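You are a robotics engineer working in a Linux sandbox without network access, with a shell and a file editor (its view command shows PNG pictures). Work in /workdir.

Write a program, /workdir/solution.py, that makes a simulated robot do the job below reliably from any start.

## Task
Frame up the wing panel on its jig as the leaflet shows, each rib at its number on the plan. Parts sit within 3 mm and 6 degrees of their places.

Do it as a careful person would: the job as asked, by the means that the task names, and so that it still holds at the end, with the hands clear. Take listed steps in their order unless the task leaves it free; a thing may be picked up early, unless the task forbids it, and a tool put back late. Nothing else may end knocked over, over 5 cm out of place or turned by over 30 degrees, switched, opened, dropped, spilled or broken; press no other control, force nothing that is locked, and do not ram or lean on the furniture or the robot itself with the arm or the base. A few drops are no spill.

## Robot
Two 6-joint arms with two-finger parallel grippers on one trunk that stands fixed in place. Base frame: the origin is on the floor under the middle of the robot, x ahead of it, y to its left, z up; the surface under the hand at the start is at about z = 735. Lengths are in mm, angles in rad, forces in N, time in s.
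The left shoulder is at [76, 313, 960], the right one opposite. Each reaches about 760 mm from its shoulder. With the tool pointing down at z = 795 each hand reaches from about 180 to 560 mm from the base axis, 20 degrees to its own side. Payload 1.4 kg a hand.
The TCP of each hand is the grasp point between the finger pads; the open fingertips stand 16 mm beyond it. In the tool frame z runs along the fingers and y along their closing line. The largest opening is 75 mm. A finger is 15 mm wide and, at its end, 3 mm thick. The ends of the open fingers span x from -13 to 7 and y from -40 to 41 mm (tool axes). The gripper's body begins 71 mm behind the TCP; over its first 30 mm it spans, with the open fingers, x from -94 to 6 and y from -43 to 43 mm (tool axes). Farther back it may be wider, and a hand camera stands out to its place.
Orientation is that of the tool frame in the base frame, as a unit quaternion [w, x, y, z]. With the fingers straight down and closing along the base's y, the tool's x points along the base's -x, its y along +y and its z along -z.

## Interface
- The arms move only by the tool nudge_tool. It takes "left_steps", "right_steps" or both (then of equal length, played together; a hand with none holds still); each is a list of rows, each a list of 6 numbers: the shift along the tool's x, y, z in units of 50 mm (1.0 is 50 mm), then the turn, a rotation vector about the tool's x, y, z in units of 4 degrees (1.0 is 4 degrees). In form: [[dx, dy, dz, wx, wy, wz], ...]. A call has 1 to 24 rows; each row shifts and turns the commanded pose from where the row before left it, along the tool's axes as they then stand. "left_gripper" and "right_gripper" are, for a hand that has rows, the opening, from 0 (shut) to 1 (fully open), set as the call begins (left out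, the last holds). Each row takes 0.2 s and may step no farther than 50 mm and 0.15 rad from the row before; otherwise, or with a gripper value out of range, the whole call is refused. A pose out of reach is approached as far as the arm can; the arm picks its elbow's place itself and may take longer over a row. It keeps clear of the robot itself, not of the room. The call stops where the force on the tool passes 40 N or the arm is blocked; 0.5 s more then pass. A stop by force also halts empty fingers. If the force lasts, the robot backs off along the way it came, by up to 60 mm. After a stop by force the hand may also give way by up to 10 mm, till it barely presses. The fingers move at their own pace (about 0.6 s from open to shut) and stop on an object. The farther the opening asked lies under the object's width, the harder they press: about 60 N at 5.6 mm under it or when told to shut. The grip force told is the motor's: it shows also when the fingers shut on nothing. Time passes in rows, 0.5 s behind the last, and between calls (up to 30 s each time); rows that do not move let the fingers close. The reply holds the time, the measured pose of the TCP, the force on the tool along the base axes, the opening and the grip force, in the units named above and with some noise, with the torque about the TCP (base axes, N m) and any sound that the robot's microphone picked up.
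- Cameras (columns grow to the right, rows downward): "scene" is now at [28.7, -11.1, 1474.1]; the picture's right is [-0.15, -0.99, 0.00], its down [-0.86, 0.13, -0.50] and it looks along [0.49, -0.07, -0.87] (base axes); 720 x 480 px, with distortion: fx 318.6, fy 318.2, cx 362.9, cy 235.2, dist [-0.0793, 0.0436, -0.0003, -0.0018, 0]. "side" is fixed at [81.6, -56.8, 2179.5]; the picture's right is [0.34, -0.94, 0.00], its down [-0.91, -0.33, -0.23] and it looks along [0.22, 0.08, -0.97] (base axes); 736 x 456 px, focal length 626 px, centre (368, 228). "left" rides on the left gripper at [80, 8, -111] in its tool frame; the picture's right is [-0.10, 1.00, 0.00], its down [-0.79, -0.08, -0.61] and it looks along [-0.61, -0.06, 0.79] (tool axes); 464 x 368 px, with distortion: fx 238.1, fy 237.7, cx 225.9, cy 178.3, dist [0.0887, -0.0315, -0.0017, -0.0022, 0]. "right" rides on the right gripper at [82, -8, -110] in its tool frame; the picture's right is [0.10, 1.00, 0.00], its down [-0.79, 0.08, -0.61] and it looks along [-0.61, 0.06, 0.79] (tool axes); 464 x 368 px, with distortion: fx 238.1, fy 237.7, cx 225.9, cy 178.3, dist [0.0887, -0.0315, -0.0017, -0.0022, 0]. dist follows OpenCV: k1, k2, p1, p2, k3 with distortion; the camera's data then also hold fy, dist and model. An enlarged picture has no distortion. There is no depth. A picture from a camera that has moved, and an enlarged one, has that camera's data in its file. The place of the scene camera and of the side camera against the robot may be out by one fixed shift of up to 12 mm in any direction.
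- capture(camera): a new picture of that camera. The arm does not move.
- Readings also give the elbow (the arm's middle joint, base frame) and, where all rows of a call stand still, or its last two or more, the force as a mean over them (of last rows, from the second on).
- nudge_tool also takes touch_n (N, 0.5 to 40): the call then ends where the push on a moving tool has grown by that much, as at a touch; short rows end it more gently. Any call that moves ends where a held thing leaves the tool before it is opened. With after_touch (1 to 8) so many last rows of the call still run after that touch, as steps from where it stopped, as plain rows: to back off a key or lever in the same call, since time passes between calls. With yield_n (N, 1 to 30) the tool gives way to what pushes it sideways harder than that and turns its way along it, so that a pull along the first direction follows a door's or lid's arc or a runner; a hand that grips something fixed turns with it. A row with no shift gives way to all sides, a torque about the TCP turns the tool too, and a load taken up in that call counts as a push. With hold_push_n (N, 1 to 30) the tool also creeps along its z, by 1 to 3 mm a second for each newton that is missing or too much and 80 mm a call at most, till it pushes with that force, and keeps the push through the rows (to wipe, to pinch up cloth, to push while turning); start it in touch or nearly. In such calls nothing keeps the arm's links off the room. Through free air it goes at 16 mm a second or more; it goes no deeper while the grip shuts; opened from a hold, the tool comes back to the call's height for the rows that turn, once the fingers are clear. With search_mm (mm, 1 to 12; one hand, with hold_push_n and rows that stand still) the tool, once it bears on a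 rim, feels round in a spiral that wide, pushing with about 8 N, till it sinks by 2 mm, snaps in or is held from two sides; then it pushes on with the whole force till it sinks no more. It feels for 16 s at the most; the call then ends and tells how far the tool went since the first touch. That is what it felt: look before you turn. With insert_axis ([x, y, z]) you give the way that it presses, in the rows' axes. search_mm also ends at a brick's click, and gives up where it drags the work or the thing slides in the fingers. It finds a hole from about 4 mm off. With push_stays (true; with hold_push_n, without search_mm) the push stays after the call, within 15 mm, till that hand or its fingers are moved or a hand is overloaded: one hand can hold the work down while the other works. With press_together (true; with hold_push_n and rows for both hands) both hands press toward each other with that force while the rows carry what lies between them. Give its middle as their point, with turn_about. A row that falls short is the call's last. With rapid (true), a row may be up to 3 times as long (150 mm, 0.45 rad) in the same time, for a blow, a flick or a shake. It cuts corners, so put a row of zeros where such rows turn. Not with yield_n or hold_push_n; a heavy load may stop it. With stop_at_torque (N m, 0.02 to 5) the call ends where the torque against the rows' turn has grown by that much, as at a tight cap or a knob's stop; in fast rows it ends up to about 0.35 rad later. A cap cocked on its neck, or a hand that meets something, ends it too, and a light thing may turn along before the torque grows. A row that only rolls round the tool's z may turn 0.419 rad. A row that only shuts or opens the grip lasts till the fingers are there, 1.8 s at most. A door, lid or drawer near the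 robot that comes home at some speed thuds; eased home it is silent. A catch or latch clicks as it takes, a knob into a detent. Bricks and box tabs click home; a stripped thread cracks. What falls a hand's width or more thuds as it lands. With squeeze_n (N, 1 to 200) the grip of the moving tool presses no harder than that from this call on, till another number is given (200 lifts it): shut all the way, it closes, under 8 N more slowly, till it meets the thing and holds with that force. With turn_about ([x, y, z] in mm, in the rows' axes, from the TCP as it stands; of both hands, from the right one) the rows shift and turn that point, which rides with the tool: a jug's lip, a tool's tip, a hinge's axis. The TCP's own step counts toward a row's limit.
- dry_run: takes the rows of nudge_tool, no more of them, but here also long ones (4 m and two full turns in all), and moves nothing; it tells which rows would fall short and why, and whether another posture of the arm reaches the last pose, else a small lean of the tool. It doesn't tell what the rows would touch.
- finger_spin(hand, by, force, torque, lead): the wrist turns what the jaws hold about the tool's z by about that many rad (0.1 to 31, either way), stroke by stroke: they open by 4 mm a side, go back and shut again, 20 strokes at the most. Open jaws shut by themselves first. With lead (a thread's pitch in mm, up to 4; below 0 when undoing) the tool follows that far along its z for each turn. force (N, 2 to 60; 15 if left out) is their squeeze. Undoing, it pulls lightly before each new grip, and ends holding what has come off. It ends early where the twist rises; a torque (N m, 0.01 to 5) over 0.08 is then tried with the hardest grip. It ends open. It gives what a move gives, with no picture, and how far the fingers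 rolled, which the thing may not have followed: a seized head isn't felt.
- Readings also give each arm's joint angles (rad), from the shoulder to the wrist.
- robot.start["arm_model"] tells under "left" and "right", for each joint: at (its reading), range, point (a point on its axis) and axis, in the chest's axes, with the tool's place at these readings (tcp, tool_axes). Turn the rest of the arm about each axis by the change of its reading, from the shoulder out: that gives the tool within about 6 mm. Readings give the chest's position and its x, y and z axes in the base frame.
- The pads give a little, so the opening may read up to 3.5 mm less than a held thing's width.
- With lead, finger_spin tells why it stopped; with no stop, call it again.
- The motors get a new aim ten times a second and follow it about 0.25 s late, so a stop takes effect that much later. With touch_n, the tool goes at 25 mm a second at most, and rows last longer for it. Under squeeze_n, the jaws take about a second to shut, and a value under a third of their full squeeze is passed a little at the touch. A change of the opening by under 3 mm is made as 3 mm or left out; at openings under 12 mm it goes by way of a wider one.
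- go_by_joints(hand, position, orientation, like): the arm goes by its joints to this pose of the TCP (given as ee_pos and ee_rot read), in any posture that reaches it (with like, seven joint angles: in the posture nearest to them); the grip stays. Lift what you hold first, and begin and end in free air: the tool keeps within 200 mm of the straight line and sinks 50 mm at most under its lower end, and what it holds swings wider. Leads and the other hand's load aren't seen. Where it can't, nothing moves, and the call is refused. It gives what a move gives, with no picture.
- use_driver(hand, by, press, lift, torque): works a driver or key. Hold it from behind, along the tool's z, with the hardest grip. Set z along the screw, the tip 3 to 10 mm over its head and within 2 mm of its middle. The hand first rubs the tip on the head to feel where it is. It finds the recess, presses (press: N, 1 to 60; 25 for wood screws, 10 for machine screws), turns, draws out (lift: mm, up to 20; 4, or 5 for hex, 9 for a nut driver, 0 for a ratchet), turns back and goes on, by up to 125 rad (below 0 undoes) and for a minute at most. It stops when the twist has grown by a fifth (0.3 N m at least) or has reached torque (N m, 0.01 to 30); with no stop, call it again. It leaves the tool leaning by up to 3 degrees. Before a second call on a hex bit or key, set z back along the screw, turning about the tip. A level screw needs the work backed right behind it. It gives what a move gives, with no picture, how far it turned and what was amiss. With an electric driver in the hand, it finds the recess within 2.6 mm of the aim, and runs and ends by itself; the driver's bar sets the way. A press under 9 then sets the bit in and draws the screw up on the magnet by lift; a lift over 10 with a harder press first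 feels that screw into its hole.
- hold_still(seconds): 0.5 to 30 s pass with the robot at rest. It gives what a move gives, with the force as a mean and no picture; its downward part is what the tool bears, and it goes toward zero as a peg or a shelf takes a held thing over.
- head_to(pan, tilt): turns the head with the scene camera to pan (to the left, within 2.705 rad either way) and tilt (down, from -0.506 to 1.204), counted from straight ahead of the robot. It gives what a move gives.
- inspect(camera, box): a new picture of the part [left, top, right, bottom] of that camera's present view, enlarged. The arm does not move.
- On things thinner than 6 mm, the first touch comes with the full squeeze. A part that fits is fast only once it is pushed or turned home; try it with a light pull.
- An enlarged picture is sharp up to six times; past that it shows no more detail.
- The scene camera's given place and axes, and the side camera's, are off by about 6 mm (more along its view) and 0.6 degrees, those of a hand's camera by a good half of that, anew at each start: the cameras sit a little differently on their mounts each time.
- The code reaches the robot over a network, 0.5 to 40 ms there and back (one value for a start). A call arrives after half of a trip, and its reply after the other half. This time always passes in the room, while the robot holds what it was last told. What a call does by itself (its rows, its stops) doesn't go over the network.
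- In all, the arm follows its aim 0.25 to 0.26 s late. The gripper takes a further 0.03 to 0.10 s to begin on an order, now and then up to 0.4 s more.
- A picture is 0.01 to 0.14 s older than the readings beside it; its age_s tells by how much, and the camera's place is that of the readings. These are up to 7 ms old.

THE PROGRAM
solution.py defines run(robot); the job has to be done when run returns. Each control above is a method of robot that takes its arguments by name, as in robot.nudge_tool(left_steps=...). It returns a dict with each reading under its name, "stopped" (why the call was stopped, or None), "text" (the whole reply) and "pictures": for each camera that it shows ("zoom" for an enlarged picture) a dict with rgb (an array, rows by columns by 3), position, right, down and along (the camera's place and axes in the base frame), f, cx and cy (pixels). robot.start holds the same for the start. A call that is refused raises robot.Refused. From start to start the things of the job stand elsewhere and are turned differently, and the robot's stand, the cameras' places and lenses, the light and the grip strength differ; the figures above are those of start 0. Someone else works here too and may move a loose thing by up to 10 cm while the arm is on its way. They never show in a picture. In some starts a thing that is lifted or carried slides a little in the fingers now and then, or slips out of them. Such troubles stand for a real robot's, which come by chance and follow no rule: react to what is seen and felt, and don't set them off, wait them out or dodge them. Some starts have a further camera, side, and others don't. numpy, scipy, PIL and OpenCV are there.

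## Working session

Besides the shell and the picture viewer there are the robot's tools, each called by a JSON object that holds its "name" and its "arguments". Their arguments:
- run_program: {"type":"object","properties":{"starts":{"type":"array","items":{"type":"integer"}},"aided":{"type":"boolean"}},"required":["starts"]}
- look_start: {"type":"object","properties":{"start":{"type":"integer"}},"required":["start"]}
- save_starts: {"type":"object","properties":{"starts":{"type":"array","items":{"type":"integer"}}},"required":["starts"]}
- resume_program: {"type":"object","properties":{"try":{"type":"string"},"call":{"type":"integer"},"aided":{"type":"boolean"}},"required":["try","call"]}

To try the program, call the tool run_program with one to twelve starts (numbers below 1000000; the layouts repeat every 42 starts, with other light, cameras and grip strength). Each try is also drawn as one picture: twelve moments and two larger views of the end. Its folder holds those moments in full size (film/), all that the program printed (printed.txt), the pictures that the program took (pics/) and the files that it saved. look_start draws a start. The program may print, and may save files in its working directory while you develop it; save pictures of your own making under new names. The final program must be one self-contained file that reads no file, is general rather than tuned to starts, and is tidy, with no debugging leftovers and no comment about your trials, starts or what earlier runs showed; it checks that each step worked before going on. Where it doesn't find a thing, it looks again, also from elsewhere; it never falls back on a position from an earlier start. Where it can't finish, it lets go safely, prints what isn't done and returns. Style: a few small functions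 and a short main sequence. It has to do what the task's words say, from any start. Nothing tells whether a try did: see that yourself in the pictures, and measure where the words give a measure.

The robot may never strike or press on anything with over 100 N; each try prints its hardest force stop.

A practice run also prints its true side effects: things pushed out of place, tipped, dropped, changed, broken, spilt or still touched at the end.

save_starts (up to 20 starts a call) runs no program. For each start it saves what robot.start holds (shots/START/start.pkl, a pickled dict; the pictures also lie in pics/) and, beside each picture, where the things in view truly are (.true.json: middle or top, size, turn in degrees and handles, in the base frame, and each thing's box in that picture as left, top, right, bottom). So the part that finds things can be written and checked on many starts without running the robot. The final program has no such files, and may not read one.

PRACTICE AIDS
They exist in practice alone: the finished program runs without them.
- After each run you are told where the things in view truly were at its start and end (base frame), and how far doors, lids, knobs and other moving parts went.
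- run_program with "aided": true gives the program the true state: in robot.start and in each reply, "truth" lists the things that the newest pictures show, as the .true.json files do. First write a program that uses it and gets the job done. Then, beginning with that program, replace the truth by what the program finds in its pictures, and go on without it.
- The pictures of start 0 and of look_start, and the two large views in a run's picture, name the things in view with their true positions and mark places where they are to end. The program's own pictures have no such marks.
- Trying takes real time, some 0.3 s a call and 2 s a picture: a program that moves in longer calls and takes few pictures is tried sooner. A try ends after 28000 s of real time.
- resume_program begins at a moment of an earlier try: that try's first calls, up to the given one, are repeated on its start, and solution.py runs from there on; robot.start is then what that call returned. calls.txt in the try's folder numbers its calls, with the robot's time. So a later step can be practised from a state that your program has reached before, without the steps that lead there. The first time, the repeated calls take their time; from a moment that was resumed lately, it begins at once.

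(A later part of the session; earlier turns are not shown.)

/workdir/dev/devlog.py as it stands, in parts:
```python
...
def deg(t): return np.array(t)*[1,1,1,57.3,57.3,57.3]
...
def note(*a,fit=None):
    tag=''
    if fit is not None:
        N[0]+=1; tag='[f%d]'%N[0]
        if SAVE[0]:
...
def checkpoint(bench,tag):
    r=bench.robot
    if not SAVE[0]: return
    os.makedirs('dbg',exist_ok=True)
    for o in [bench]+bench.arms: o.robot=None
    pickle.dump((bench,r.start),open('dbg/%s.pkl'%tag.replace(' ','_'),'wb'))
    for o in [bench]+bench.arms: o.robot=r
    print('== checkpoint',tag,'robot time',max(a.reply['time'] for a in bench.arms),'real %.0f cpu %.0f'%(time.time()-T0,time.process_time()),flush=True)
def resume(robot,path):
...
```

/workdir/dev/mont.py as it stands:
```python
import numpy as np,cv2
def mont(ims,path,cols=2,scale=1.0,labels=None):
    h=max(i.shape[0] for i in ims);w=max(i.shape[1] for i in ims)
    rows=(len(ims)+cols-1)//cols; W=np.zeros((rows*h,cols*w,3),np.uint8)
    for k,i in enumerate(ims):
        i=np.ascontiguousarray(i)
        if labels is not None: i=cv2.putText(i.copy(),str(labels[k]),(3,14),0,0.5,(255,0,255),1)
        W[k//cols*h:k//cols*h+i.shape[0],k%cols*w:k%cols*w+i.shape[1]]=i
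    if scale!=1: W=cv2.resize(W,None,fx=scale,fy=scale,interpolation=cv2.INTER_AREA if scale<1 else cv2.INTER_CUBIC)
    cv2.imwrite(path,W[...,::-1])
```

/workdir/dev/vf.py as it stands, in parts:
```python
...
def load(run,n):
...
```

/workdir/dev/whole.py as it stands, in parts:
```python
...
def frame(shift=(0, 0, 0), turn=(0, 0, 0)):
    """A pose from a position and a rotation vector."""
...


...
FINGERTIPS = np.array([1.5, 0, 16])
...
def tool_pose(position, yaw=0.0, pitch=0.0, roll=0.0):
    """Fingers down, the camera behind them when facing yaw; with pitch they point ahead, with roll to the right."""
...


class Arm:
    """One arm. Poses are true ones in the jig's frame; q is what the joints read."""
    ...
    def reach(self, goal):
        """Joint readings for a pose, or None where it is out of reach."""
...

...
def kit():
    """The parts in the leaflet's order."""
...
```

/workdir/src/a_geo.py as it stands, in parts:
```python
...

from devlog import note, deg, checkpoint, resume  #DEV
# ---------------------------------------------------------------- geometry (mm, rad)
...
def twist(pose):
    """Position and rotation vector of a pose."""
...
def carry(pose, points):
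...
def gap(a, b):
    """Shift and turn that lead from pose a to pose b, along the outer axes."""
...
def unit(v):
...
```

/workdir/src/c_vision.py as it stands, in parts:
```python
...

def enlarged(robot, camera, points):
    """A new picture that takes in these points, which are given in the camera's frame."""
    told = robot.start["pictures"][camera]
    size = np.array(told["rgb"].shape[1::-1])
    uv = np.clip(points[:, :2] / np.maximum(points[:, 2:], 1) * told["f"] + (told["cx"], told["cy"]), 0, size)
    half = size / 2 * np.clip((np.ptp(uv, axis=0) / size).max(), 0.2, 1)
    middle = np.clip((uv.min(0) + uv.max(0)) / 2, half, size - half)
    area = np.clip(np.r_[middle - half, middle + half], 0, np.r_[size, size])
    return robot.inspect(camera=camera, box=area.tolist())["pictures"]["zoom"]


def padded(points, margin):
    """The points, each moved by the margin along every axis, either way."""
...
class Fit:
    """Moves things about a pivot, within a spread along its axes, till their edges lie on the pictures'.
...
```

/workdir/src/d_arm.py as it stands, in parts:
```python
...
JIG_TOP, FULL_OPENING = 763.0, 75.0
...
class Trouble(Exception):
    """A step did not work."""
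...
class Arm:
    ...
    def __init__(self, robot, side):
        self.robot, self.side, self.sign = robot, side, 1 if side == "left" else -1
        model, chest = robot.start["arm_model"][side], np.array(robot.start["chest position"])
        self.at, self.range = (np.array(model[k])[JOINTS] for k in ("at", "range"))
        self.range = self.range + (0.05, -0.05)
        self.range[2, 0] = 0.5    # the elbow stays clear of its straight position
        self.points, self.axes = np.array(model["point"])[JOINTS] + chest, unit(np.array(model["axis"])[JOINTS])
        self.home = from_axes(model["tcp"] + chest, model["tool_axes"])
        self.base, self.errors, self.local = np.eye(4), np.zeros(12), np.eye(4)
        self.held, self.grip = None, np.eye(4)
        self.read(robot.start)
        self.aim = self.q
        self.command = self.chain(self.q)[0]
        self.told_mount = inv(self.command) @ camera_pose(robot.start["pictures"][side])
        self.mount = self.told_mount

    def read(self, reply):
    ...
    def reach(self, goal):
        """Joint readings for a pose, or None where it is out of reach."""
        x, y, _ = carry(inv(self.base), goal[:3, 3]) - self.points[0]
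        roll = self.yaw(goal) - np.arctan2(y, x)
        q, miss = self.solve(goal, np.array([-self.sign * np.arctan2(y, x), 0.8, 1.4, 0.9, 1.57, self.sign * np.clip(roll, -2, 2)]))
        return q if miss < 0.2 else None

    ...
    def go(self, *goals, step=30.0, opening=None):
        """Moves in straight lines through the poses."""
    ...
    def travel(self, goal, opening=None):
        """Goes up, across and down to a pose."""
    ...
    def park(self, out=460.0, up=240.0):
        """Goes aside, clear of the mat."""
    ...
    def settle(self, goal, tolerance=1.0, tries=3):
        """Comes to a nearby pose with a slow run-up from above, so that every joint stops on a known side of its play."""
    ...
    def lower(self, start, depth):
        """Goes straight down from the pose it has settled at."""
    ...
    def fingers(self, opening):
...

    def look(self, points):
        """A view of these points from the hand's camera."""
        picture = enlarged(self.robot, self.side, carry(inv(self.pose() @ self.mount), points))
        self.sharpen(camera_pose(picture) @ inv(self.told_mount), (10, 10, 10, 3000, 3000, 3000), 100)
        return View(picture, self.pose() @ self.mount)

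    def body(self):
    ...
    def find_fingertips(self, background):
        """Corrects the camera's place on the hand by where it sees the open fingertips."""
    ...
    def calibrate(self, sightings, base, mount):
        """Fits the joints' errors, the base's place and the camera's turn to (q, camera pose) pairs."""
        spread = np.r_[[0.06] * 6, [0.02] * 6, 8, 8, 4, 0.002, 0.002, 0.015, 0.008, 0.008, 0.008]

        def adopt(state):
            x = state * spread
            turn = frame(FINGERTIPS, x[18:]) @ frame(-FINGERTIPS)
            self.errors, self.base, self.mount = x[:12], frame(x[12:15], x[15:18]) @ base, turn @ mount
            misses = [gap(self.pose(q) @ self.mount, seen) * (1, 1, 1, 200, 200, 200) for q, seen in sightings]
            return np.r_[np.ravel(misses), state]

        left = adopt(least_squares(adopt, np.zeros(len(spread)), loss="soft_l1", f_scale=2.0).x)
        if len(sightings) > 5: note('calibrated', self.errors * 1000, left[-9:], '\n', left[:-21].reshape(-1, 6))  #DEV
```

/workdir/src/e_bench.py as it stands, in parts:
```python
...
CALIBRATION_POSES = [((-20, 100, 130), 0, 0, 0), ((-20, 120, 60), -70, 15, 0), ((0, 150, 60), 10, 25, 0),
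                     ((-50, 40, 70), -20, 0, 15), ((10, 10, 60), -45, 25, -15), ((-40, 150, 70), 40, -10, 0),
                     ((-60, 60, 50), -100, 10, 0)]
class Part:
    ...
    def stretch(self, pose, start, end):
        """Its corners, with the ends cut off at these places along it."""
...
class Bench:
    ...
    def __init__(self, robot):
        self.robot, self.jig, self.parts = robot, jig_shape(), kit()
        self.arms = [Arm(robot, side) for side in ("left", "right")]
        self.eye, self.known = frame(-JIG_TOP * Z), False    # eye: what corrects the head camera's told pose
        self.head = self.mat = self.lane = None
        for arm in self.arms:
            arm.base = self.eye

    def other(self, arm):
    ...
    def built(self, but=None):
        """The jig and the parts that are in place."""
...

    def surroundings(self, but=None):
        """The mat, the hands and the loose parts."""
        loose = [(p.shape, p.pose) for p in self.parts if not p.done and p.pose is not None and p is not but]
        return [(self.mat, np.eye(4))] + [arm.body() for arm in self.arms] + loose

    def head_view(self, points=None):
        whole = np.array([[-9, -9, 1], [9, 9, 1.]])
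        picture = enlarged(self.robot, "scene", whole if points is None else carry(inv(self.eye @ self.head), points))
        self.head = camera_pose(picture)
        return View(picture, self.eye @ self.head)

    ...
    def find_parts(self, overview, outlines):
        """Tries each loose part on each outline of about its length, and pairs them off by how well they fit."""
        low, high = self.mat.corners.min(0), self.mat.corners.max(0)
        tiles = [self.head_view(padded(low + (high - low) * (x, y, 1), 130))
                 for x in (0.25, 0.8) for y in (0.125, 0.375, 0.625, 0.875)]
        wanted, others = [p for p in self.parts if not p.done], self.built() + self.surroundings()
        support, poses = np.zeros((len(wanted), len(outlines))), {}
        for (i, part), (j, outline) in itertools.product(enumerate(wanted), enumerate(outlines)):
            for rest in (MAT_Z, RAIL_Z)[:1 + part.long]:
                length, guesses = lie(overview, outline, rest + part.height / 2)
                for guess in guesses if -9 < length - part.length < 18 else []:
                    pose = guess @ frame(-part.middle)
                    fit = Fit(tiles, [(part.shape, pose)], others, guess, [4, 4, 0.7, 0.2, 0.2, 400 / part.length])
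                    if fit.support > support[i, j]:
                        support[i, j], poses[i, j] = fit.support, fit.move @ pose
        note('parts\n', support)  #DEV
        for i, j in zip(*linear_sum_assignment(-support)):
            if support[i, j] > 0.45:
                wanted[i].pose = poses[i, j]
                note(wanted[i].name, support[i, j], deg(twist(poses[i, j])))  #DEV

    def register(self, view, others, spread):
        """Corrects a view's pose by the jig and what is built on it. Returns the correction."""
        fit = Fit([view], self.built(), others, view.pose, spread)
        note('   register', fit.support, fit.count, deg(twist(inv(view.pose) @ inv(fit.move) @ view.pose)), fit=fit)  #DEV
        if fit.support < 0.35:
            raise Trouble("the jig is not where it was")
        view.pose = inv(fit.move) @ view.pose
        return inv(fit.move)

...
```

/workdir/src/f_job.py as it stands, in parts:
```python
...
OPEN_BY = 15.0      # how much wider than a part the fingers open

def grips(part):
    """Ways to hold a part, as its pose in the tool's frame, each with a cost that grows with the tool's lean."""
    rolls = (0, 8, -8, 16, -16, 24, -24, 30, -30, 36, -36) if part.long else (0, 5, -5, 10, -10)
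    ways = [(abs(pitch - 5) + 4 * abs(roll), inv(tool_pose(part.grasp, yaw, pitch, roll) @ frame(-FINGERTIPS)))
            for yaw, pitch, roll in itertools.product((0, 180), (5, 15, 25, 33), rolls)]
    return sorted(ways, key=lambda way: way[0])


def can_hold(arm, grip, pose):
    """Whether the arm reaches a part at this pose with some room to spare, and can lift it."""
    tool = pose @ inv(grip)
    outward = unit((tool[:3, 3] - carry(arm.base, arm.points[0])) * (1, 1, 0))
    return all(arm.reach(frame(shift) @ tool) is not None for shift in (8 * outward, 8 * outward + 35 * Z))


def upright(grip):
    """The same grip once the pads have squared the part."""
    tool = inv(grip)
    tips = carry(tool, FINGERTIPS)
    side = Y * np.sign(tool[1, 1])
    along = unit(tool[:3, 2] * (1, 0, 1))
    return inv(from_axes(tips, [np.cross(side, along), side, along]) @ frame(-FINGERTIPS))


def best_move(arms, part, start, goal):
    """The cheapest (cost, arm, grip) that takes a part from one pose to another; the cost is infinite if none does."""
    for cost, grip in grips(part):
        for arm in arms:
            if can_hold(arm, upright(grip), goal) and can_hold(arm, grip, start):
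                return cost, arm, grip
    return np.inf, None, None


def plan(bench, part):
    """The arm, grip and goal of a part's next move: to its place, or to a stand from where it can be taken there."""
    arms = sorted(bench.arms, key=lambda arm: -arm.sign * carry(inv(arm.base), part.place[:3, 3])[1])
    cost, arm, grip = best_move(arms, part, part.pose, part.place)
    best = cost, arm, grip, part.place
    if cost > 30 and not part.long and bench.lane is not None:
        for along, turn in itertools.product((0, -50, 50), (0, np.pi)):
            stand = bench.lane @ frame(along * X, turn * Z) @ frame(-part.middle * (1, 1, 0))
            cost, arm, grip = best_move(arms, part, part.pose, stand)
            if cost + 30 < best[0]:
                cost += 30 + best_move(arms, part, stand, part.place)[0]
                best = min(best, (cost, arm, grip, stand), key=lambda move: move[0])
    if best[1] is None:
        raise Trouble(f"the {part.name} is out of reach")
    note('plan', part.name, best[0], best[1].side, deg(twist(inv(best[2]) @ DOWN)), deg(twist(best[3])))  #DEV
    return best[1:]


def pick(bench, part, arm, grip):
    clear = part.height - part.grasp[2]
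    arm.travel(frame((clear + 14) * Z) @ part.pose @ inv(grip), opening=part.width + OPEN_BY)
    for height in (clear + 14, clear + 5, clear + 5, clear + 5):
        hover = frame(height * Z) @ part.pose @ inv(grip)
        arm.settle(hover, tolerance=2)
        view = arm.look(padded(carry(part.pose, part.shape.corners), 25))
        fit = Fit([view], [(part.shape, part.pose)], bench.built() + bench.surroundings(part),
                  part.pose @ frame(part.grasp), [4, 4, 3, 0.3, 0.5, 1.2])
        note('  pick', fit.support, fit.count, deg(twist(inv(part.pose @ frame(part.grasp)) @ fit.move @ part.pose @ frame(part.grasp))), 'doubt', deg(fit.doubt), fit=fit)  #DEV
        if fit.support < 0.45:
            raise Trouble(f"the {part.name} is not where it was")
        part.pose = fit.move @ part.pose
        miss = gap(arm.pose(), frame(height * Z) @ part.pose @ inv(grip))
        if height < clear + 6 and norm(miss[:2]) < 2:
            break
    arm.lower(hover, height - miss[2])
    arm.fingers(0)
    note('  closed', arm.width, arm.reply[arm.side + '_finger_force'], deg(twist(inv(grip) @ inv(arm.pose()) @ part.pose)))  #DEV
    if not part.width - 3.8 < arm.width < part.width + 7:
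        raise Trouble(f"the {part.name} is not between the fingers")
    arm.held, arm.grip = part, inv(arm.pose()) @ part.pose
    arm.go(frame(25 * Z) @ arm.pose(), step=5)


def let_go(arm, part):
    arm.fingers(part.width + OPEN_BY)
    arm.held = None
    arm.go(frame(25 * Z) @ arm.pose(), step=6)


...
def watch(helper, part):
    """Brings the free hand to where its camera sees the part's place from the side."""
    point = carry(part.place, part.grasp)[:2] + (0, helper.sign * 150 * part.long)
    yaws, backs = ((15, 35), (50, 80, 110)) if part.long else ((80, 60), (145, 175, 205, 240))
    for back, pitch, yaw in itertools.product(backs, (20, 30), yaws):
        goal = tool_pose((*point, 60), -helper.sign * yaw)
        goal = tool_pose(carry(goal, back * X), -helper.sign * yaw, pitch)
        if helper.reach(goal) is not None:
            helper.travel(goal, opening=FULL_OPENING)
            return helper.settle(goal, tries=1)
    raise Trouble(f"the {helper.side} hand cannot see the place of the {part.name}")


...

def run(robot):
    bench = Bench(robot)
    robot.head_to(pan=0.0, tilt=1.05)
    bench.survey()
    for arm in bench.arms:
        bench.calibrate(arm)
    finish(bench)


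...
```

{"name": "run_program", "arguments": {"starts": [0], "aided": true}}

```text
start 0: the program crashed; ended at 224 s after 92 calls; force stops 0; side effects: wp leading is still touched; picture: runs/019_start0/film.png
truly, at the start (base frame, mm): wing jig middle [443.0, -20.0, 761.0], turned -90.0 degrees; leading edge strip middle [630.0, -14.0, 767.0], turned -93.0 degrees; trailing edge strip middle [584.0, -14.0, 762.0], turned -84.0 degrees; slotted spar web middle [309.0, -10.0, 756.0], turned -90.0 degrees; numbered rib middle [411.0, -365.0, 759.0], turned -180.0 degrees; numbered rib middle [411.0, 332.0, 759.0], turned 180.0 degrees; numbered rib middle [523.0, -362.0, 758.0], turned 180.0 degrees; numbered rib middle [523.0, 334.0, 758.0], turned 180.0 degrees; numbered rib middle [355.0, -360.0, 758.0], turned -180.0 degrees; numbered rib middle [355.0, 337.0, 757.0], turned -180.0 degrees; numbered rib middle [467.0, -357.0, 757.0], turned 180.0 degrees; numbered rib middle [467.0, 339.0, 756.0], turned 180.0 degrees; numbered rib middle [579.0, 340.0, 756.0], turned 180.0 degrees; top spar middle [277.0, -20.0, 762.0], turned -90.0 degrees; wing tip block middle [586.0, -334.0, 753.0], turned -4.0 degrees; carbon arm middle [199.0, 684.0, 952.0], turned 3.0 degrees
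truly, at the end (base frame, mm): wing jig middle [443.0, -20.0, 761.0], turned -90.0 degrees; leading edge strip middle [357.0, -20.0, 800.0], turned -101.0 degrees; trailing edge strip middle [587.0, -14.0, 762.0], turned -86.0 degrees; slotted spar web middle [309.0, -10.0, 756.0], turned -90.0 degrees; numbered rib middle [411.0, -365.0, 759.0], turned -180.0 degrees; numbered rib middle [411.0, 332.0, 759.0], turned -180.0 degrees; numbered rib middle [523.0, -362.0, 758.0], turned -180.0 degrees; numbered rib middle [523.0, 334.0, 758.0], turned -180.0 degrees; numbered rib middle [355.0, -360.0, 758.0], turned -180.0 degrees; numbered rib middle [355.0, 337.0, 757.0], turned 180.0 degrees; numbered rib middle [467.0, -357.0, 757.0], turned 180.0 degrees; numbered rib middle [467.0, 339.0, 756.0], turned -180.0 degrees; numbered rib middle [579.0, 340.0, 756.0], turned -180.0 degrees; top spar middle [277.0, -20.0, 762.0], turned -90.0 degrees; wing tip block middle [586.0, -334.0, 753.0], turned -4.0 degrees; green project board middle [455.0, -20.0, 747.0], turned -90.0 degrees
4 -1.19  4.99 -0.48 -4.29] 
      settle [ 1.07 -1.09  1.23 -0.05 -0.33 -0.02] [-1.64 -4.66  6.56 -6.21  2.17 -2.92] 
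      settle [-0.61 -1.04 -2.39  0.04  0.26 -0.12] [-1.65  1.35  5.2  -3.07 -2.07  1.91] 
  pick 0.91 35 [-0.26  0.23 -1.52  0.06  0.03 -0.01] doubt [3.99 1.19 2.54 0.29 0.49 0.32] [f25]
      settle [ 1.42 -1.45  2.91  0.07 -0.06  0.04] [-3.8  -2.   -7.18  8.18 -3.03 -3.4 ] 
      settle [-1.51 -0.87 -2.08 -0.33  0.21 -0.32] [ 1.56 -0.6   7.13 -1.12  6.74  4.23] 
      settle [-0.47  0.15 -0.93 -0.09 -0.07  0.18] [ 0.79 -1.39  6.69 -5.14  0.33 -3.01] 
  pick 0.91 36 [-0.2   0.5  -1.04  0.05  0.02  0.01] doubt [3.99 1.18 2.55 0.29 0.49 0.31] [f26]
      settle [-2.35 -2.94 -2.85 -0.43  0.43 -0.04] [-1.7  -5.64 18.25 -2.14  2.17 -2.57] 
      settle [ 1.5  -0.54  3.84  0.09 -0.34 -0.  ] [-1.73 -5.67 -1.5   1.58  0.26 -2.26] 
      settle [ 2.77  1.48  4.25  0.37 -0.4  -0.11] [ -0.41   3.58 -20.11   7.06  -1.16   2.6 ] 
  pick 0.91 33 [-0.12  0.13 -0.65  0.03  0.01 -0.01] doubt [3.99 1.11 2.64 0.29 0.49 0.3 ] [f27]
      lower [ 0.22  1.62  1.25  0.04 -0.13 -0.33] [2.6 0.6 3.1] 
  closed 8.20 59.70 [ 1.54 -1.41  2.74 -0.51  0.07  0.26] 
      settle [-1.6   1.71 -1.81  0.09  0.38 -0.21] [-3.67  1.75  6.05 -2.11 -4.5  -6.2 ] 
      settle [-1.01 -2.85 -2.3  -0.73  0.32  0.14] [-1.8   3.08  1.11  8.82  1.01 -5.85] 
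   register 0.77 644 [ 0.16 -0.77 -0.26 -0.07  0.18 -0.05] [f28]
   register 0.76 615 [-0.08 -1.06  0.81 -0.28 -0.02 -0.05] [f29]
  sight leading edge 0.33 42 moved [-1.2  -1.38  0.24 -8.17  4.13 -1.62] doubt [0.16 0.44 0.4  1.01 0.17 0.28] [f30]
Traceback (most recent call last):
  File "/workdir/dev/whole.py", line 1104, in run
    finish(bench)
    ~~~~~~^^^^^^^
  File "/workdir/dev/whole.py", line 1111, in finish
    build(bench, part)
    ~~~~~^^^^^^^^^^^^^
  File "/workdir/dev/whole.py", line 1090, in build
    place(bench, part, arm)
    ~~~~~^^^^^^^^^^^^^^^^^^
  File "/workdir/dev/whole.py", line 1051, in place
    bench.sight(part, arm, [3, 1, 3, 6 if part.long else 2, 2, 1])
    ~~~~~~~~~~~^^^^^^^^^^^^^^^^^^^^^^^^^^^^^^^^^^^^^^^^^^^^^^^^^^^
  File "/workdir/dev/whole.py", line 925, in sight
    raise Trouble(f"the {part.name} is not where it should be")
whole.Trouble: the leading edge is not where it should be
```

```bash
cd /workdir; sed -n '17,32p' runs/019_start0/printed.txt; grep -n -A12 'checkpoint leading' runs/019_start0/printed.txt; cd dev; python3 vf.py 019 r24 24 r27 27 28 29 30 r30 s1.1
```

```text
leading edge 0.90 [187.27   5.97  -3.68   0.22  -0.25 -90.04] 
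trailing edge 0.90 [141.48   5.95  -3.91   0.38  -0.35 -90.01] 
spar web 0.86 [-133.38    9.94  -16.3     0.4    -0.45  -90.05] 
rib W1 0.85 [ -31.76 -317.7   -15.65    0.16   -0.22  -90.09] 
rib W2 0.88 [-31.43 377.25 -16.06   0.12   0.05 -89.98] 
rib W3 0.85 [  80.2  -317.78  -15.91    0.11   -0.09  -90.05] 
rib W4 0.88 [ 80.41 377.09 -15.86   0.13   0.04 -89.94] 
rib W5 0.86 [ -87.59 -317.88  -15.9     0.08   -0.11  -90.04] 
rib W6 0.85 [-87.52 377.08 -15.79   0.12   0.04 -89.96] 
rib W7 0.84 [  24.3  -317.84  -15.86    0.12   -0.15  -90.03] 
rib W8 0.87 [ 24.39 377.02 -15.72   0.21   0.05 -89.88] 
rib W9 0.86 [136.26 376.96 -15.75   0.11   0.08 -89.82] 
top spar 0.88 [-165.09   -0.25   -5.     -0.02    0.1   -89.99] 
tip block 0.89 [ 119.38 -312.24  -16.12   -0.11   -0.14   86.06] 
      settle [-0.16 -0.16  0.58  0.01 -0.07  0.04] [ 0.7  -1.88  0.74  0.06  0.75  1.37] 
fingertips 0.88 [ 1.67  3.01 -1.65  0.    0.   -0.  ] [f2]
97:== checkpoint leading edge robot time 161.1 real 220 cpu 55
98-plan leading edge 116 right [  4.82  -6.51  15.88  37.06 -35.53 167.15] [-80.     5.8    0.     0.     0.   -87.19] 
99-      settle [-1.   -0.78  1.04 -0.33  0.17  0.14] [ 0.36 -2.4  -1.8  10.16  2.   -3.78] 
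100-      settle [ 1.17 -0.04  1.47  0.15 -0.25 -0.03] [-1.06 -1.55 -0.58 -2.84 -0.5  -0.38] 
101-      settle [ 0.27 -1.47  0.49 -0.14 -0.02 -0.01] [-1.94 -2.29  2.2   1.32  0.86 -2.77] 
102-  pick 0.91 35 [-0.27  2.61 -0.85  0.07  0.03 -0.1 ] doubt [3.99 1.14 2.66 0.29 0.49 0.3 ] [f24]
103-      settle [ 1.17 -1.06  4.25  0.01 -0.25  0.08] [-2.33 -7.14 -1.19  4.99 -0.48 -4.29] 
104-      settle [ 1.07 -1.09  1.23 -0.05 -0.33 -0.02] [-1.64 -4.66  6.56 -6.21  2.17 -2.92] 
105-      settle [-0.61 -1.04 -2.39  0.04  0.26 -0.12] [-1.65  1.35  5.2  -3.07 -2.07  1.91] 
106-  pick 0.91 35 [-0.26  0.23 -1.52  0.06  0.03 -0.01] doubt [3.99 1.19 2.54 0.29 0.49 0.32] [f25]
107-      settle [ 1.42 -1.45  2.91  0.07 -0.06  0.04] [-3.8  -2.   -7.18  8.18 -3.03 -3.4 ] 
108-      settle [-1.51 -0.87 -2.08 -0.33  0.21 -0.32] [ 1.56 -0.6   7.13 -1.12  6.74  4.23] 
109-      settle [-0.47  0.15 -0.93 -0.09 -0.07  0.18] [ 0.79 -1.39  6.69 -5.14  0.33 -3.01] 
24 0.91 35 [-0.27  2.61 -0.85  0.07  0.03 -0.1 ]
27 0.91 33 [-0.12  0.14 -0.67  0.03  0.01 -0.01]
28 0.77 643 [-0.16  0.78  0.23  0.07 -0.18  0.05]
29 0.76 614 [ 0.09  1.06 -0.81  0.28  0.02  0.04]
30 0.32 40 [-1.2  -1.74  0.35 -8.06  4.03 -1.79]
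```

View /workdir/pics/m.png

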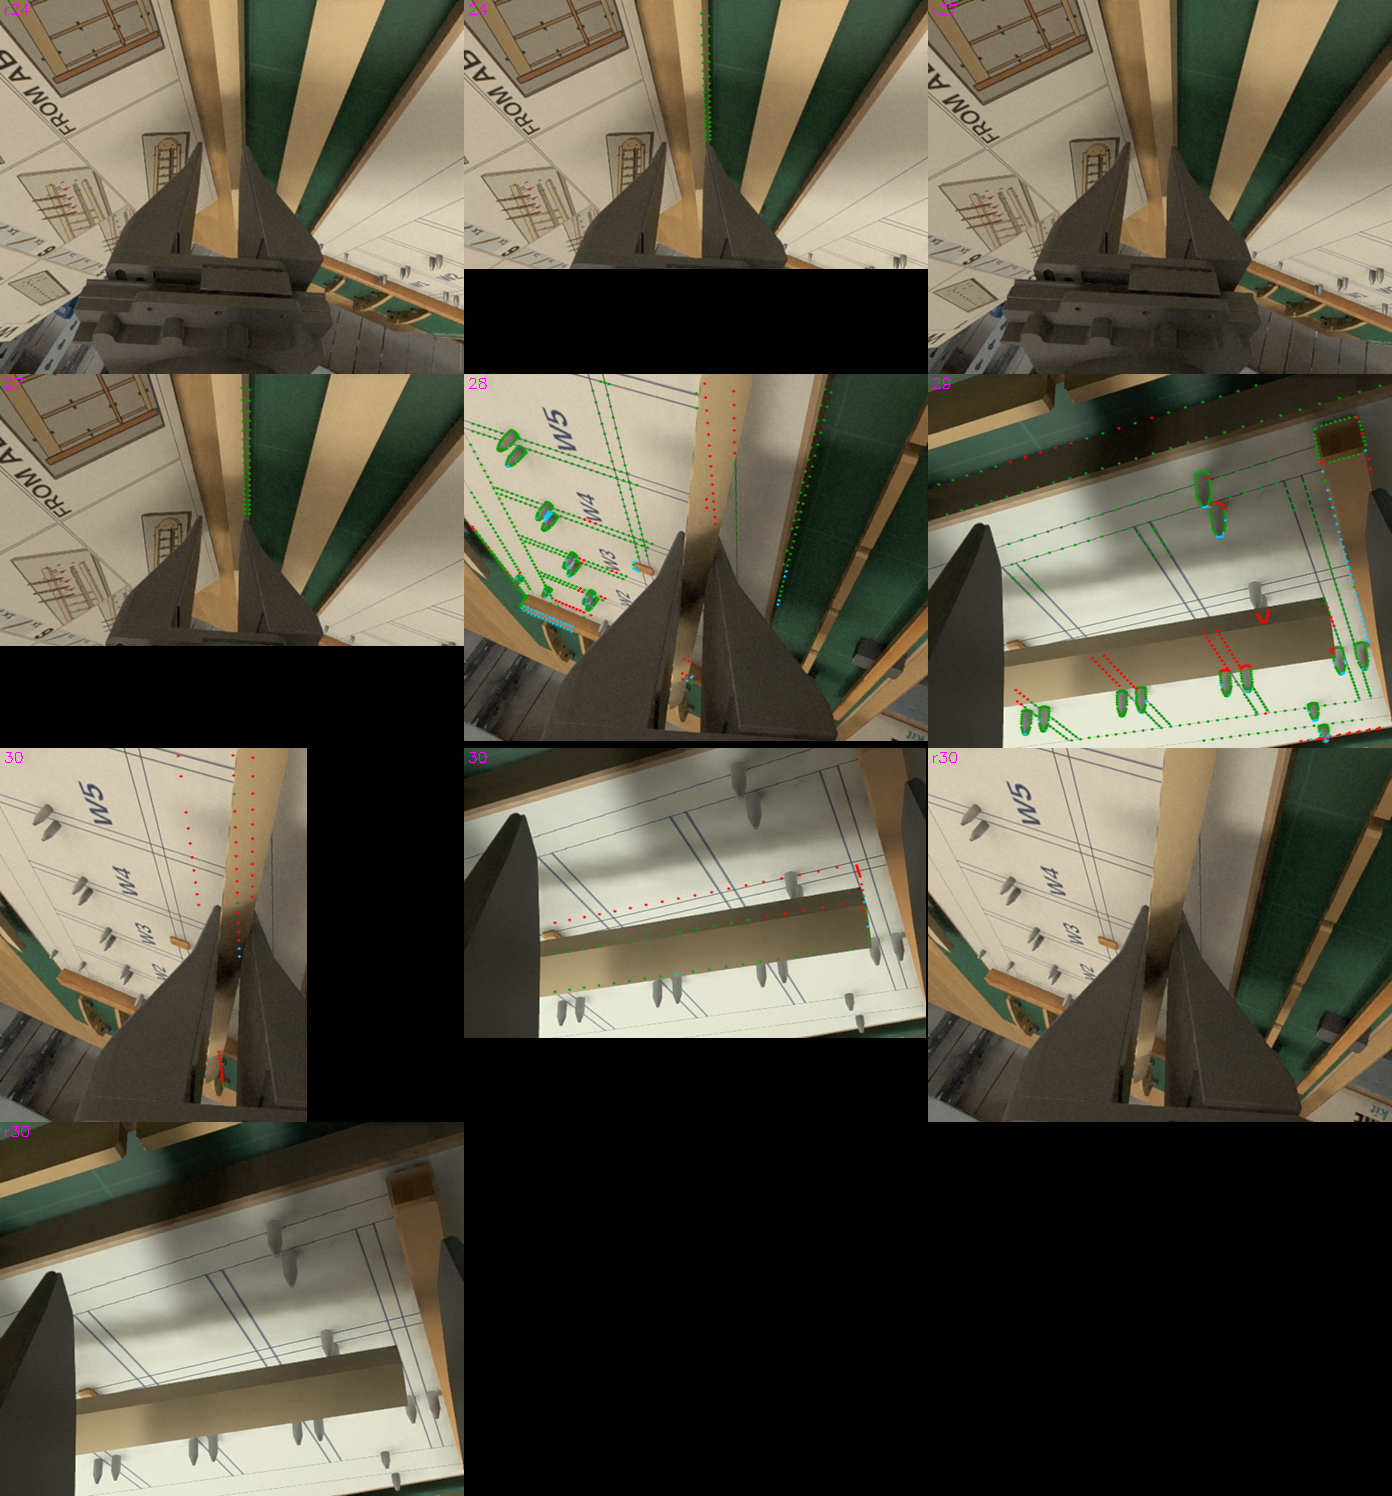

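View /workdir/runs/019_start0/film.png

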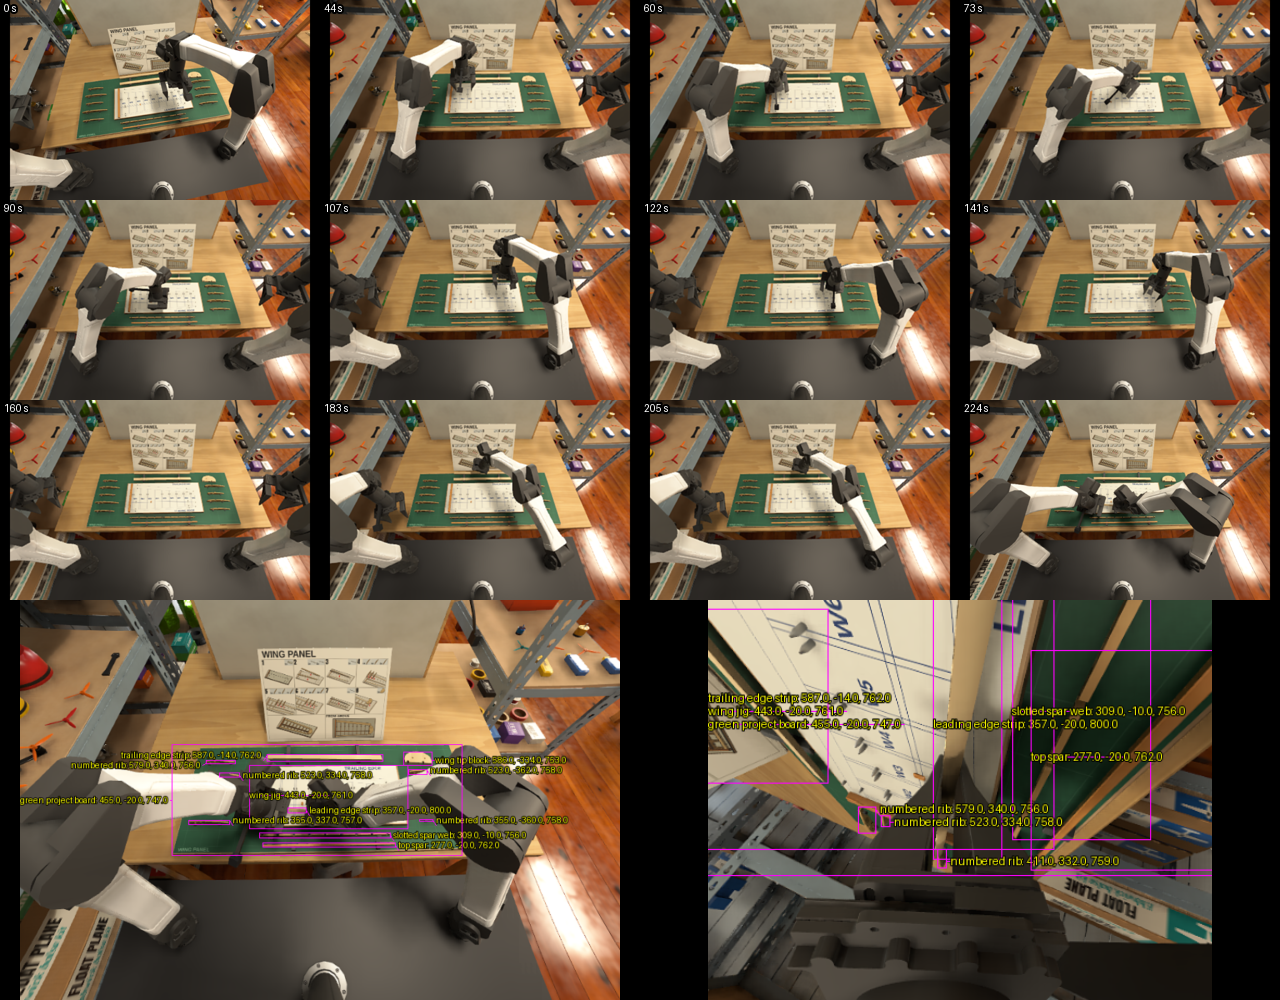

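```bash
cd /workdir/dev; cat > t11.py <<'E'
from vf import *
class R: start=pickle.load(open('../shots/0/start.pkl','rb'))
import json
L=set()
for d in glob.glob('../shots/*'):
    for t in json.load(open(d+'/pics/000_scene.true.json'))['things']:
        if t['name']=='wing jig': L.add((t['centre'][0],t['centre'][1]))
print(sorted(L))
A=[Arm(R,s) for s in ('left','right')]; K=kit()
for jx,jy in ((393,-20),(443,-20),(443,30),(443,80),(493,30),(493,-20),(493,-70)):
    for a in A: a.base=frame((-jx,-jy,-763))
    for part,x in ((K[0],187),(K[1],141)):
        out=[]
        for off in (0,50,100):
          for pitch in (5,20,33):
            best=None
            for roll in range(0,50,3):
                for a in A:
                    g=tool_pose((x+4,6+a.sign*off,20),-a.sign*90,pitch,-a.sign*roll)@frame(-FINGERTIPS)
                    q=a.reach(g)
                    if q is not None: best=(roll,a.side[0]); break
                if best: break
            out.append('%2d%s'%best if best else '---')
          out.append('|')
        print(jx,jy,part.name[:2],*out)
print(A[0].range)
E
python3 t11.py
```

```text
[(393.0, -120.0), (393.0, -70.0), (393.0, 80.0), (443.0, -120.0), (443.0, -70.0), (443.0, -20.0), (443.0, 30.0), (493.0, -70.0), (493.0, -20.0), (493.0, 30.0)]
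393 -20 le 24r 15r  6r | 15r  9r  3r | 12r  6l  3l |
393 -20 tr 12r  3r  0l |  6r  0l  0l |  0r  0l  0l |
443 -20 le 36r 27r 18r | 27r 21r 15r | 21r 18l 12r |
443 -20 tr 24r 15r  9r | 18r  9r  6l | 12r  6r  3l |
443 30 le 33l 24l 18l | 24l 18l 15l | 21l 15l 12l |
443 30 tr 21l 12l  6l | 15l  9l  3l |  9l  6l  3l |
443 80 le 24l 18l 15l | 21l 15l 12l | 15l 12l 12l |
443 80 tr 15l  9l  3l |  9l  6l  3l |  6l  3l  0l |
493 30 le 45l 36l 30l | 36l 30l 27l | 33l 27l 24l |
493 30 tr 33l 24l 18l | 27l 21l 15l | 21l 15l 12l |
493 -20 le --- 39r 33r | 42r 33r 27r | 33r 27r 24r |
493 -20 tr 36r 27r 21r | 30r 21r 15r | 24r 18r 15l |
493 -70 le 42r 33r 27r | 33r 27r 24r | 30r 24r 24r |
493 -70 tr 30r 21r 15r | 24r 18r 15r | 18r 15r 12r |
[[-2.53  2.97]
 [-1.49  2.01]
 [ 0.5   3.  ]
 [-1.49  1.49]
 [ 0.08  3.06]
 [-2.01  2.01]]
```

```bash
cd /workdir; python3 - <<'E'
p='/workdir/src/f_job.py'
s=open(p).read()
a=s.index('def grips(part)'); b=s.index('def plan(bench')
s=s[:a]+'''def grips(part):
    """Ways to hold a part, as its pose in the tool's frame, each with a cost that grows with the tool's lean."""
    shifts, rolls = ((0, 45, -45, 90, -90), range(-36, 37, 6)) if part.long else ((0,), range(-10, 11, 5))
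    ways = [(abs(shift) / 4 + (pitch - 5) / 2 + 3 * abs(roll),
             inv(tool_pose(part.grasp + shift * X, yaw, pitch, roll) @ frame(-FINGERTIPS)))
            for shift, yaw, pitch, roll in itertools.product(shifts, (0, 180), (5, 15, 25, 33), rolls)]
    return sorted(ways, key=lambda way: way[0])


def can_hold(arm, grip, pose):
    """Whether the arm reaches a part at this pose with some room to spare, and can lift it."""
    tool = pose @ inv(grip)
    outward = unit((tool[:3, 3] - carry(arm.base, arm.points[0])) * (1, 1, 0))
    return all(arm.reach(frame(6 * outward + up * Z) @ tool) is not None for up in (30, 0))


def gripped(part, grip):
    """The grip once the fingers have shut: they centre a part, and square a narrow one."""
    pivot = carry(grip, (carry(inv(grip), FINGERTIPS)[0], *part.middle[1:]))
    turn = np.cross(grip[:3, 1], Y * np.sign(grip[1, 1]))
    turn = unit(turn) * np.arcsin(norm(turn)) * (part.width < 10)
    return frame(pivot * (1, 0, 1), turn) @ frame(-pivot) @ grip


def best_move(arms, part, start, goal):
    """The cheapest (cost, arm, grip) that takes a part from one pose to another; the cost is infinite if none does."""
    for cost, grip in grips(part):
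        for arm in arms:
            if can_hold(arm, grip, start) and can_hold(arm, gripped(part, grip), goal):
                return cost, arm, grip
    return np.inf, None, None


'''+s[b:]
a=s.index('def pick(bench'); b=s.index('def let_go')
s=s[:a]+'''def pick(bench, part, arm, grip):
    """Looks at a part from just above it, takes it and lifts it."""
    def above(height):
        return frame(height * Z) @ part.pose @ inv(grip)

    clear = part.height - part.grasp[2]
    arm.travel(above(clear + 15), opening=part.width + OPEN_BY)
    arm.settle(above(clear + 15), tries=1)
    bench.locate(part, arm)
    arm.settle(above(clear + 6), tolerance=2.0)
    bench.locate(part, arm)
    arm.lower(above(clear + 6), clear + 6)
    arm.fingers(0)
    note('  closed', arm.width, arm.reply[arm.side + '_finger_force'], deg(twist(inv(grip) @ inv(arm.pose()) @ part.pose)))  #DEV
    if not part.width - 3.8 < arm.width < part.width + 7:
        raise Trouble(f"the {part.name} is not between the fingers")
    arm.held, arm.grip = part, gripped(part, inv(arm.pose()) @ part.pose)
    arm.go(frame(25 * Z) @ arm.pose(), step=5)


'''+s[b:]
s=s.replace("def run(robot):\n","def run(robot):\n    robot = spy(robot)  #DEV\n")
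s=s.replace("    point = carry(part.place, part.grasp)[:2] + (0, helper.sign * 150 * part.long)","    point = carry(part.place, part.grasp)[:2] + (0, helper.sign * 150 * part.long)")
open(p,'w').write(s)

p='/workdir/src/e_bench.py'
s=open(p).read()
a=s.index('    def surroundings'); b=s.index('    def head_view')
s=s[:a]+'''    def loose(self, but=None):
        return [(p.shape, p.pose) for p in self.parts if not p.done and p.pose is not None and p is not but]

    def backdrop(self):
        """The mat and the hands."""
        return [(self.mat, np.eye(4))] + [arm.body() for arm in self.arms]

'''+s[b:]
s=s.replace("self.built() + self.surroundings()","self.built() + self.backdrop()")
a=s.index('    def register'); 
s=s[:a]+'''    def register(self, arm, view, things, others, shift, turn):
        """Corrects a hand's view, and that hand's pose, by things whose places are known."""
        fit = Fit([view], things, others + self.backdrop(), view.pose, [shift] * 3 + [turn] * 3)
        note('   register', fit.support, fit.count, deg(twist(inv(view.pose) @ inv(fit.move) @ view.pose)), fit=fit)  #DEV
        if fit.support < 0.35:
            raise Trouble(f"the {arm.side} hand does not see what it should")
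        view.pose, arm.local = inv(fit.move) @ view.pose, inv(fit.move) @ arm.local

    def calibrate(self, arm):
        """Learns where the fingertips and the hand's camera truly are, from views of the jig."""
        sightings, base = [], arm.base
        for (x, y, z), yaw, pitch, roll in CALIBRATION_POSES:
            goal = tool_pose((x, arm.sign * y, z), arm.sign * yaw, pitch, arm.sign * roll)
            if arm.reach(goal) is None:
                continue
            arm.go(goal, opening=FULL_OPENING)
            arm.settle(goal, tries=1)
            if not sightings:
                arm.find_fingertips(self.built() + [(self.mat, np.eye(4))])
                mount = arm.mount
            view = arm.look()
            self.register(arm, view, self.built(), [], *((12, 3) if len(sightings) < 2 else (4, 1)))
            sightings.append((arm.q, view.pose))
            arm.calibrate(sightings, base, mount)
        arm.park()

    def locate(self, part, arm):
        """Measures a loose part from the hand above it."""
        view = arm.look()
        self.register(arm, view, self.built() + self.loose(), [], 3, 0.6)
        pivot = part.pose @ frame(part.grasp)
        fit = Fit([view], [(part.shape, part.pose)], self.built() + self.loose(part) + self.backdrop(), pivot, [2, 2, 0.3, 0.2, 0.1, 1])
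        note('  locate', fit.support, fit.count, deg(twist(inv(pivot) @ fit.move @ pivot)), 'doubt', deg(fit.doubt), fit=fit)  #DEV
        if fit.support < 0.45:
            raise Trouble(f"the {part.name} is not where it was")
        part.pose = fit.move @ part.pose

    def sight(self, part, arm, spread):
        """Measures a part over the jig with both hands' cameras."""
        views = []
        for hand in (arm, self.other(arm)):
            pose = arm.pose() @ arm.grip if arm.held else part.pose
            along, camera = carry(inv(pose), [hand.pose()[:3, 3], (hand.pose() @ hand.mount)[:3, 3]])[:, 0]
            ends = sorted((along, camera)) if hand is arm else (along - 80, along + 80)
            views.append(hand.look(padded(np.r_[part.stretch(pose, *ends), part.stretch(part.place, *ends)], 20)))
            self.register(hand, views[-1], self.built(), self.loose(part) + [(part.shape, pose)], 2.5, 0.5)
        pivot = pose @ frame((carry(inv(pose), arm.pose()[:3, 3])[0], *part.middle[1:]))
        fit = Fit(views, [(part.shape, pose)], self.built() + self.loose(part) + self.backdrop(), pivot, spread)
        note('  sight', part.name, fit.support, fit.count, 'moved', deg(twist(inv(pivot) @ fit.move @ pivot)), 'doubt', deg(fit.doubt), fit=fit)  #DEV
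        if fit.support < 0.4:
            raise Trouble(f"the {part.name} is not where it should be")
        part.pose = fit.move @ pose
        note('  at', deg(gap(part.place, part.pose)))  #DEV
        if arm.held:
            arm.grip = inv(arm.pose()) @ part.pose


'''
s=s.replace('''        whole = np.array([[-9, -9, 1], [9, 9, 1.]])
        picture = enlarged(self.robot, "scene", whole if points is None else carry(inv(self.eye @ self.head), points))
''','''        picture = enlarged(self.robot, "scene", self.eye @ self.head, points)
''').replace("self.head = self.mat = self.lane = None","self.head, self.mat, self.lane = np.eye(4), None, None")
open(p,'w').write(s)

p='/workdir/src/c_vision.py'
s=open(p).read()
s=s.replace('''def enlarged(robot, camera, points):
    """A new picture that takes in these points, which are given in the camera's frame."""
''','''def enlarged(robot, camera, pose, points):
    """A new picture, from the camera at this pose, that just takes in these points (or everything)."""
    points = np.array([[-9, -9, 1], [9, 9, 1.]]) if points is None else carry(inv(pose), points)
''')
open(p,'w').write(s)
p='/workdir/src/d_arm.py'
s=open(p).read()
s=s.replace("def look(self, points):","def look(self, points=None):").replace("carry(inv(self.pose() @ self.mount), points))","self.pose() @ self.mount, points)")
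s=s.replace('''        spread = np.r_[[0.06] * 6''','''        self.local = np.eye(4)
        spread = np.r_[[0.06] * 6''')
s=s.replace('''        x, y, _ = carry(inv(self.base), goal[:3, 3]) - self.points[0]
        roll =''','''        x, y, _ = carry(inv(self.base), goal[:3, 3]) - self.points[0]
        if norm(carry(inv(self.base) @ goal, (-44, 0, -240))[:2] - self.points[0, :2]) > 590:
            return None
        roll =''')
open(p,'w').write(s)
p='/workdir/src/a_geo.py'
s=open(p).read()
s=s.replace("checkpoint, resume","checkpoint, resume, spy")
open(p,'w').write(s)
E
cat >> dev/devlog.py <<'E'
class spy:
    def __init__(s,robot,start=None):
        s._r=robot; s.start=start or robot.start; s.Refused=robot.Refused; s._seen={}; s._n=0
    def __getattr__(s,k):
        f=getattr(s._r,k)
        def call(**a):
            r=f(**a); s._n+=1
            for t in r.get('truth') or []:
                key=t['name'] if t['name']!='numbered rib' else 'rib%d'%(1+round((152-max(t['size']))/7))
                v=np.array(t['centre']+[t['yaw'],t['tilt']]); o=s._seen.get(key); s._seen[key]=v
                if o is not None:
                    d=v-o; d[3]=(d[3]+180)%360-180
                    if np.abs(d).max()>0.5 and key!='green project board': print('        TRUTH',key,v,'change',d)
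            if r.get('stopped'): print('        STOPPED',r['stopped'])
            if 'sound' in r['text'].lower() or 'heard' in r['text'].lower(): print('        SOUND',[l for l in r['text'].split('\n') if 'sound' in l.lower() or 'heard' in l.lower()])
            return r
        return call
def resume(robot,path):
    bench,start=pickle.load(open(path,'rb'))
    r=spy(robot,start)
    for o in [bench]+bench.arms: o.robot=r
    return bench
E
sed -i "s/print('== checkpoint',tag,'robot time'/print('== checkpoint',tag,'calls',r._n,'robot time'/" dev/devlog.py; grep -n 'checkpoint lead' runs/019_start0/printed.txt; awk '$2>158 && $2<166' runs/019_start0/calls.txt
```

```text
97:== checkpoint leading edge robot time 161.1 real 220 cpu 55
63 160.4 s nudge_tool
64 161.1 s nudge_tool
65 165.0 s nudge_tool
```

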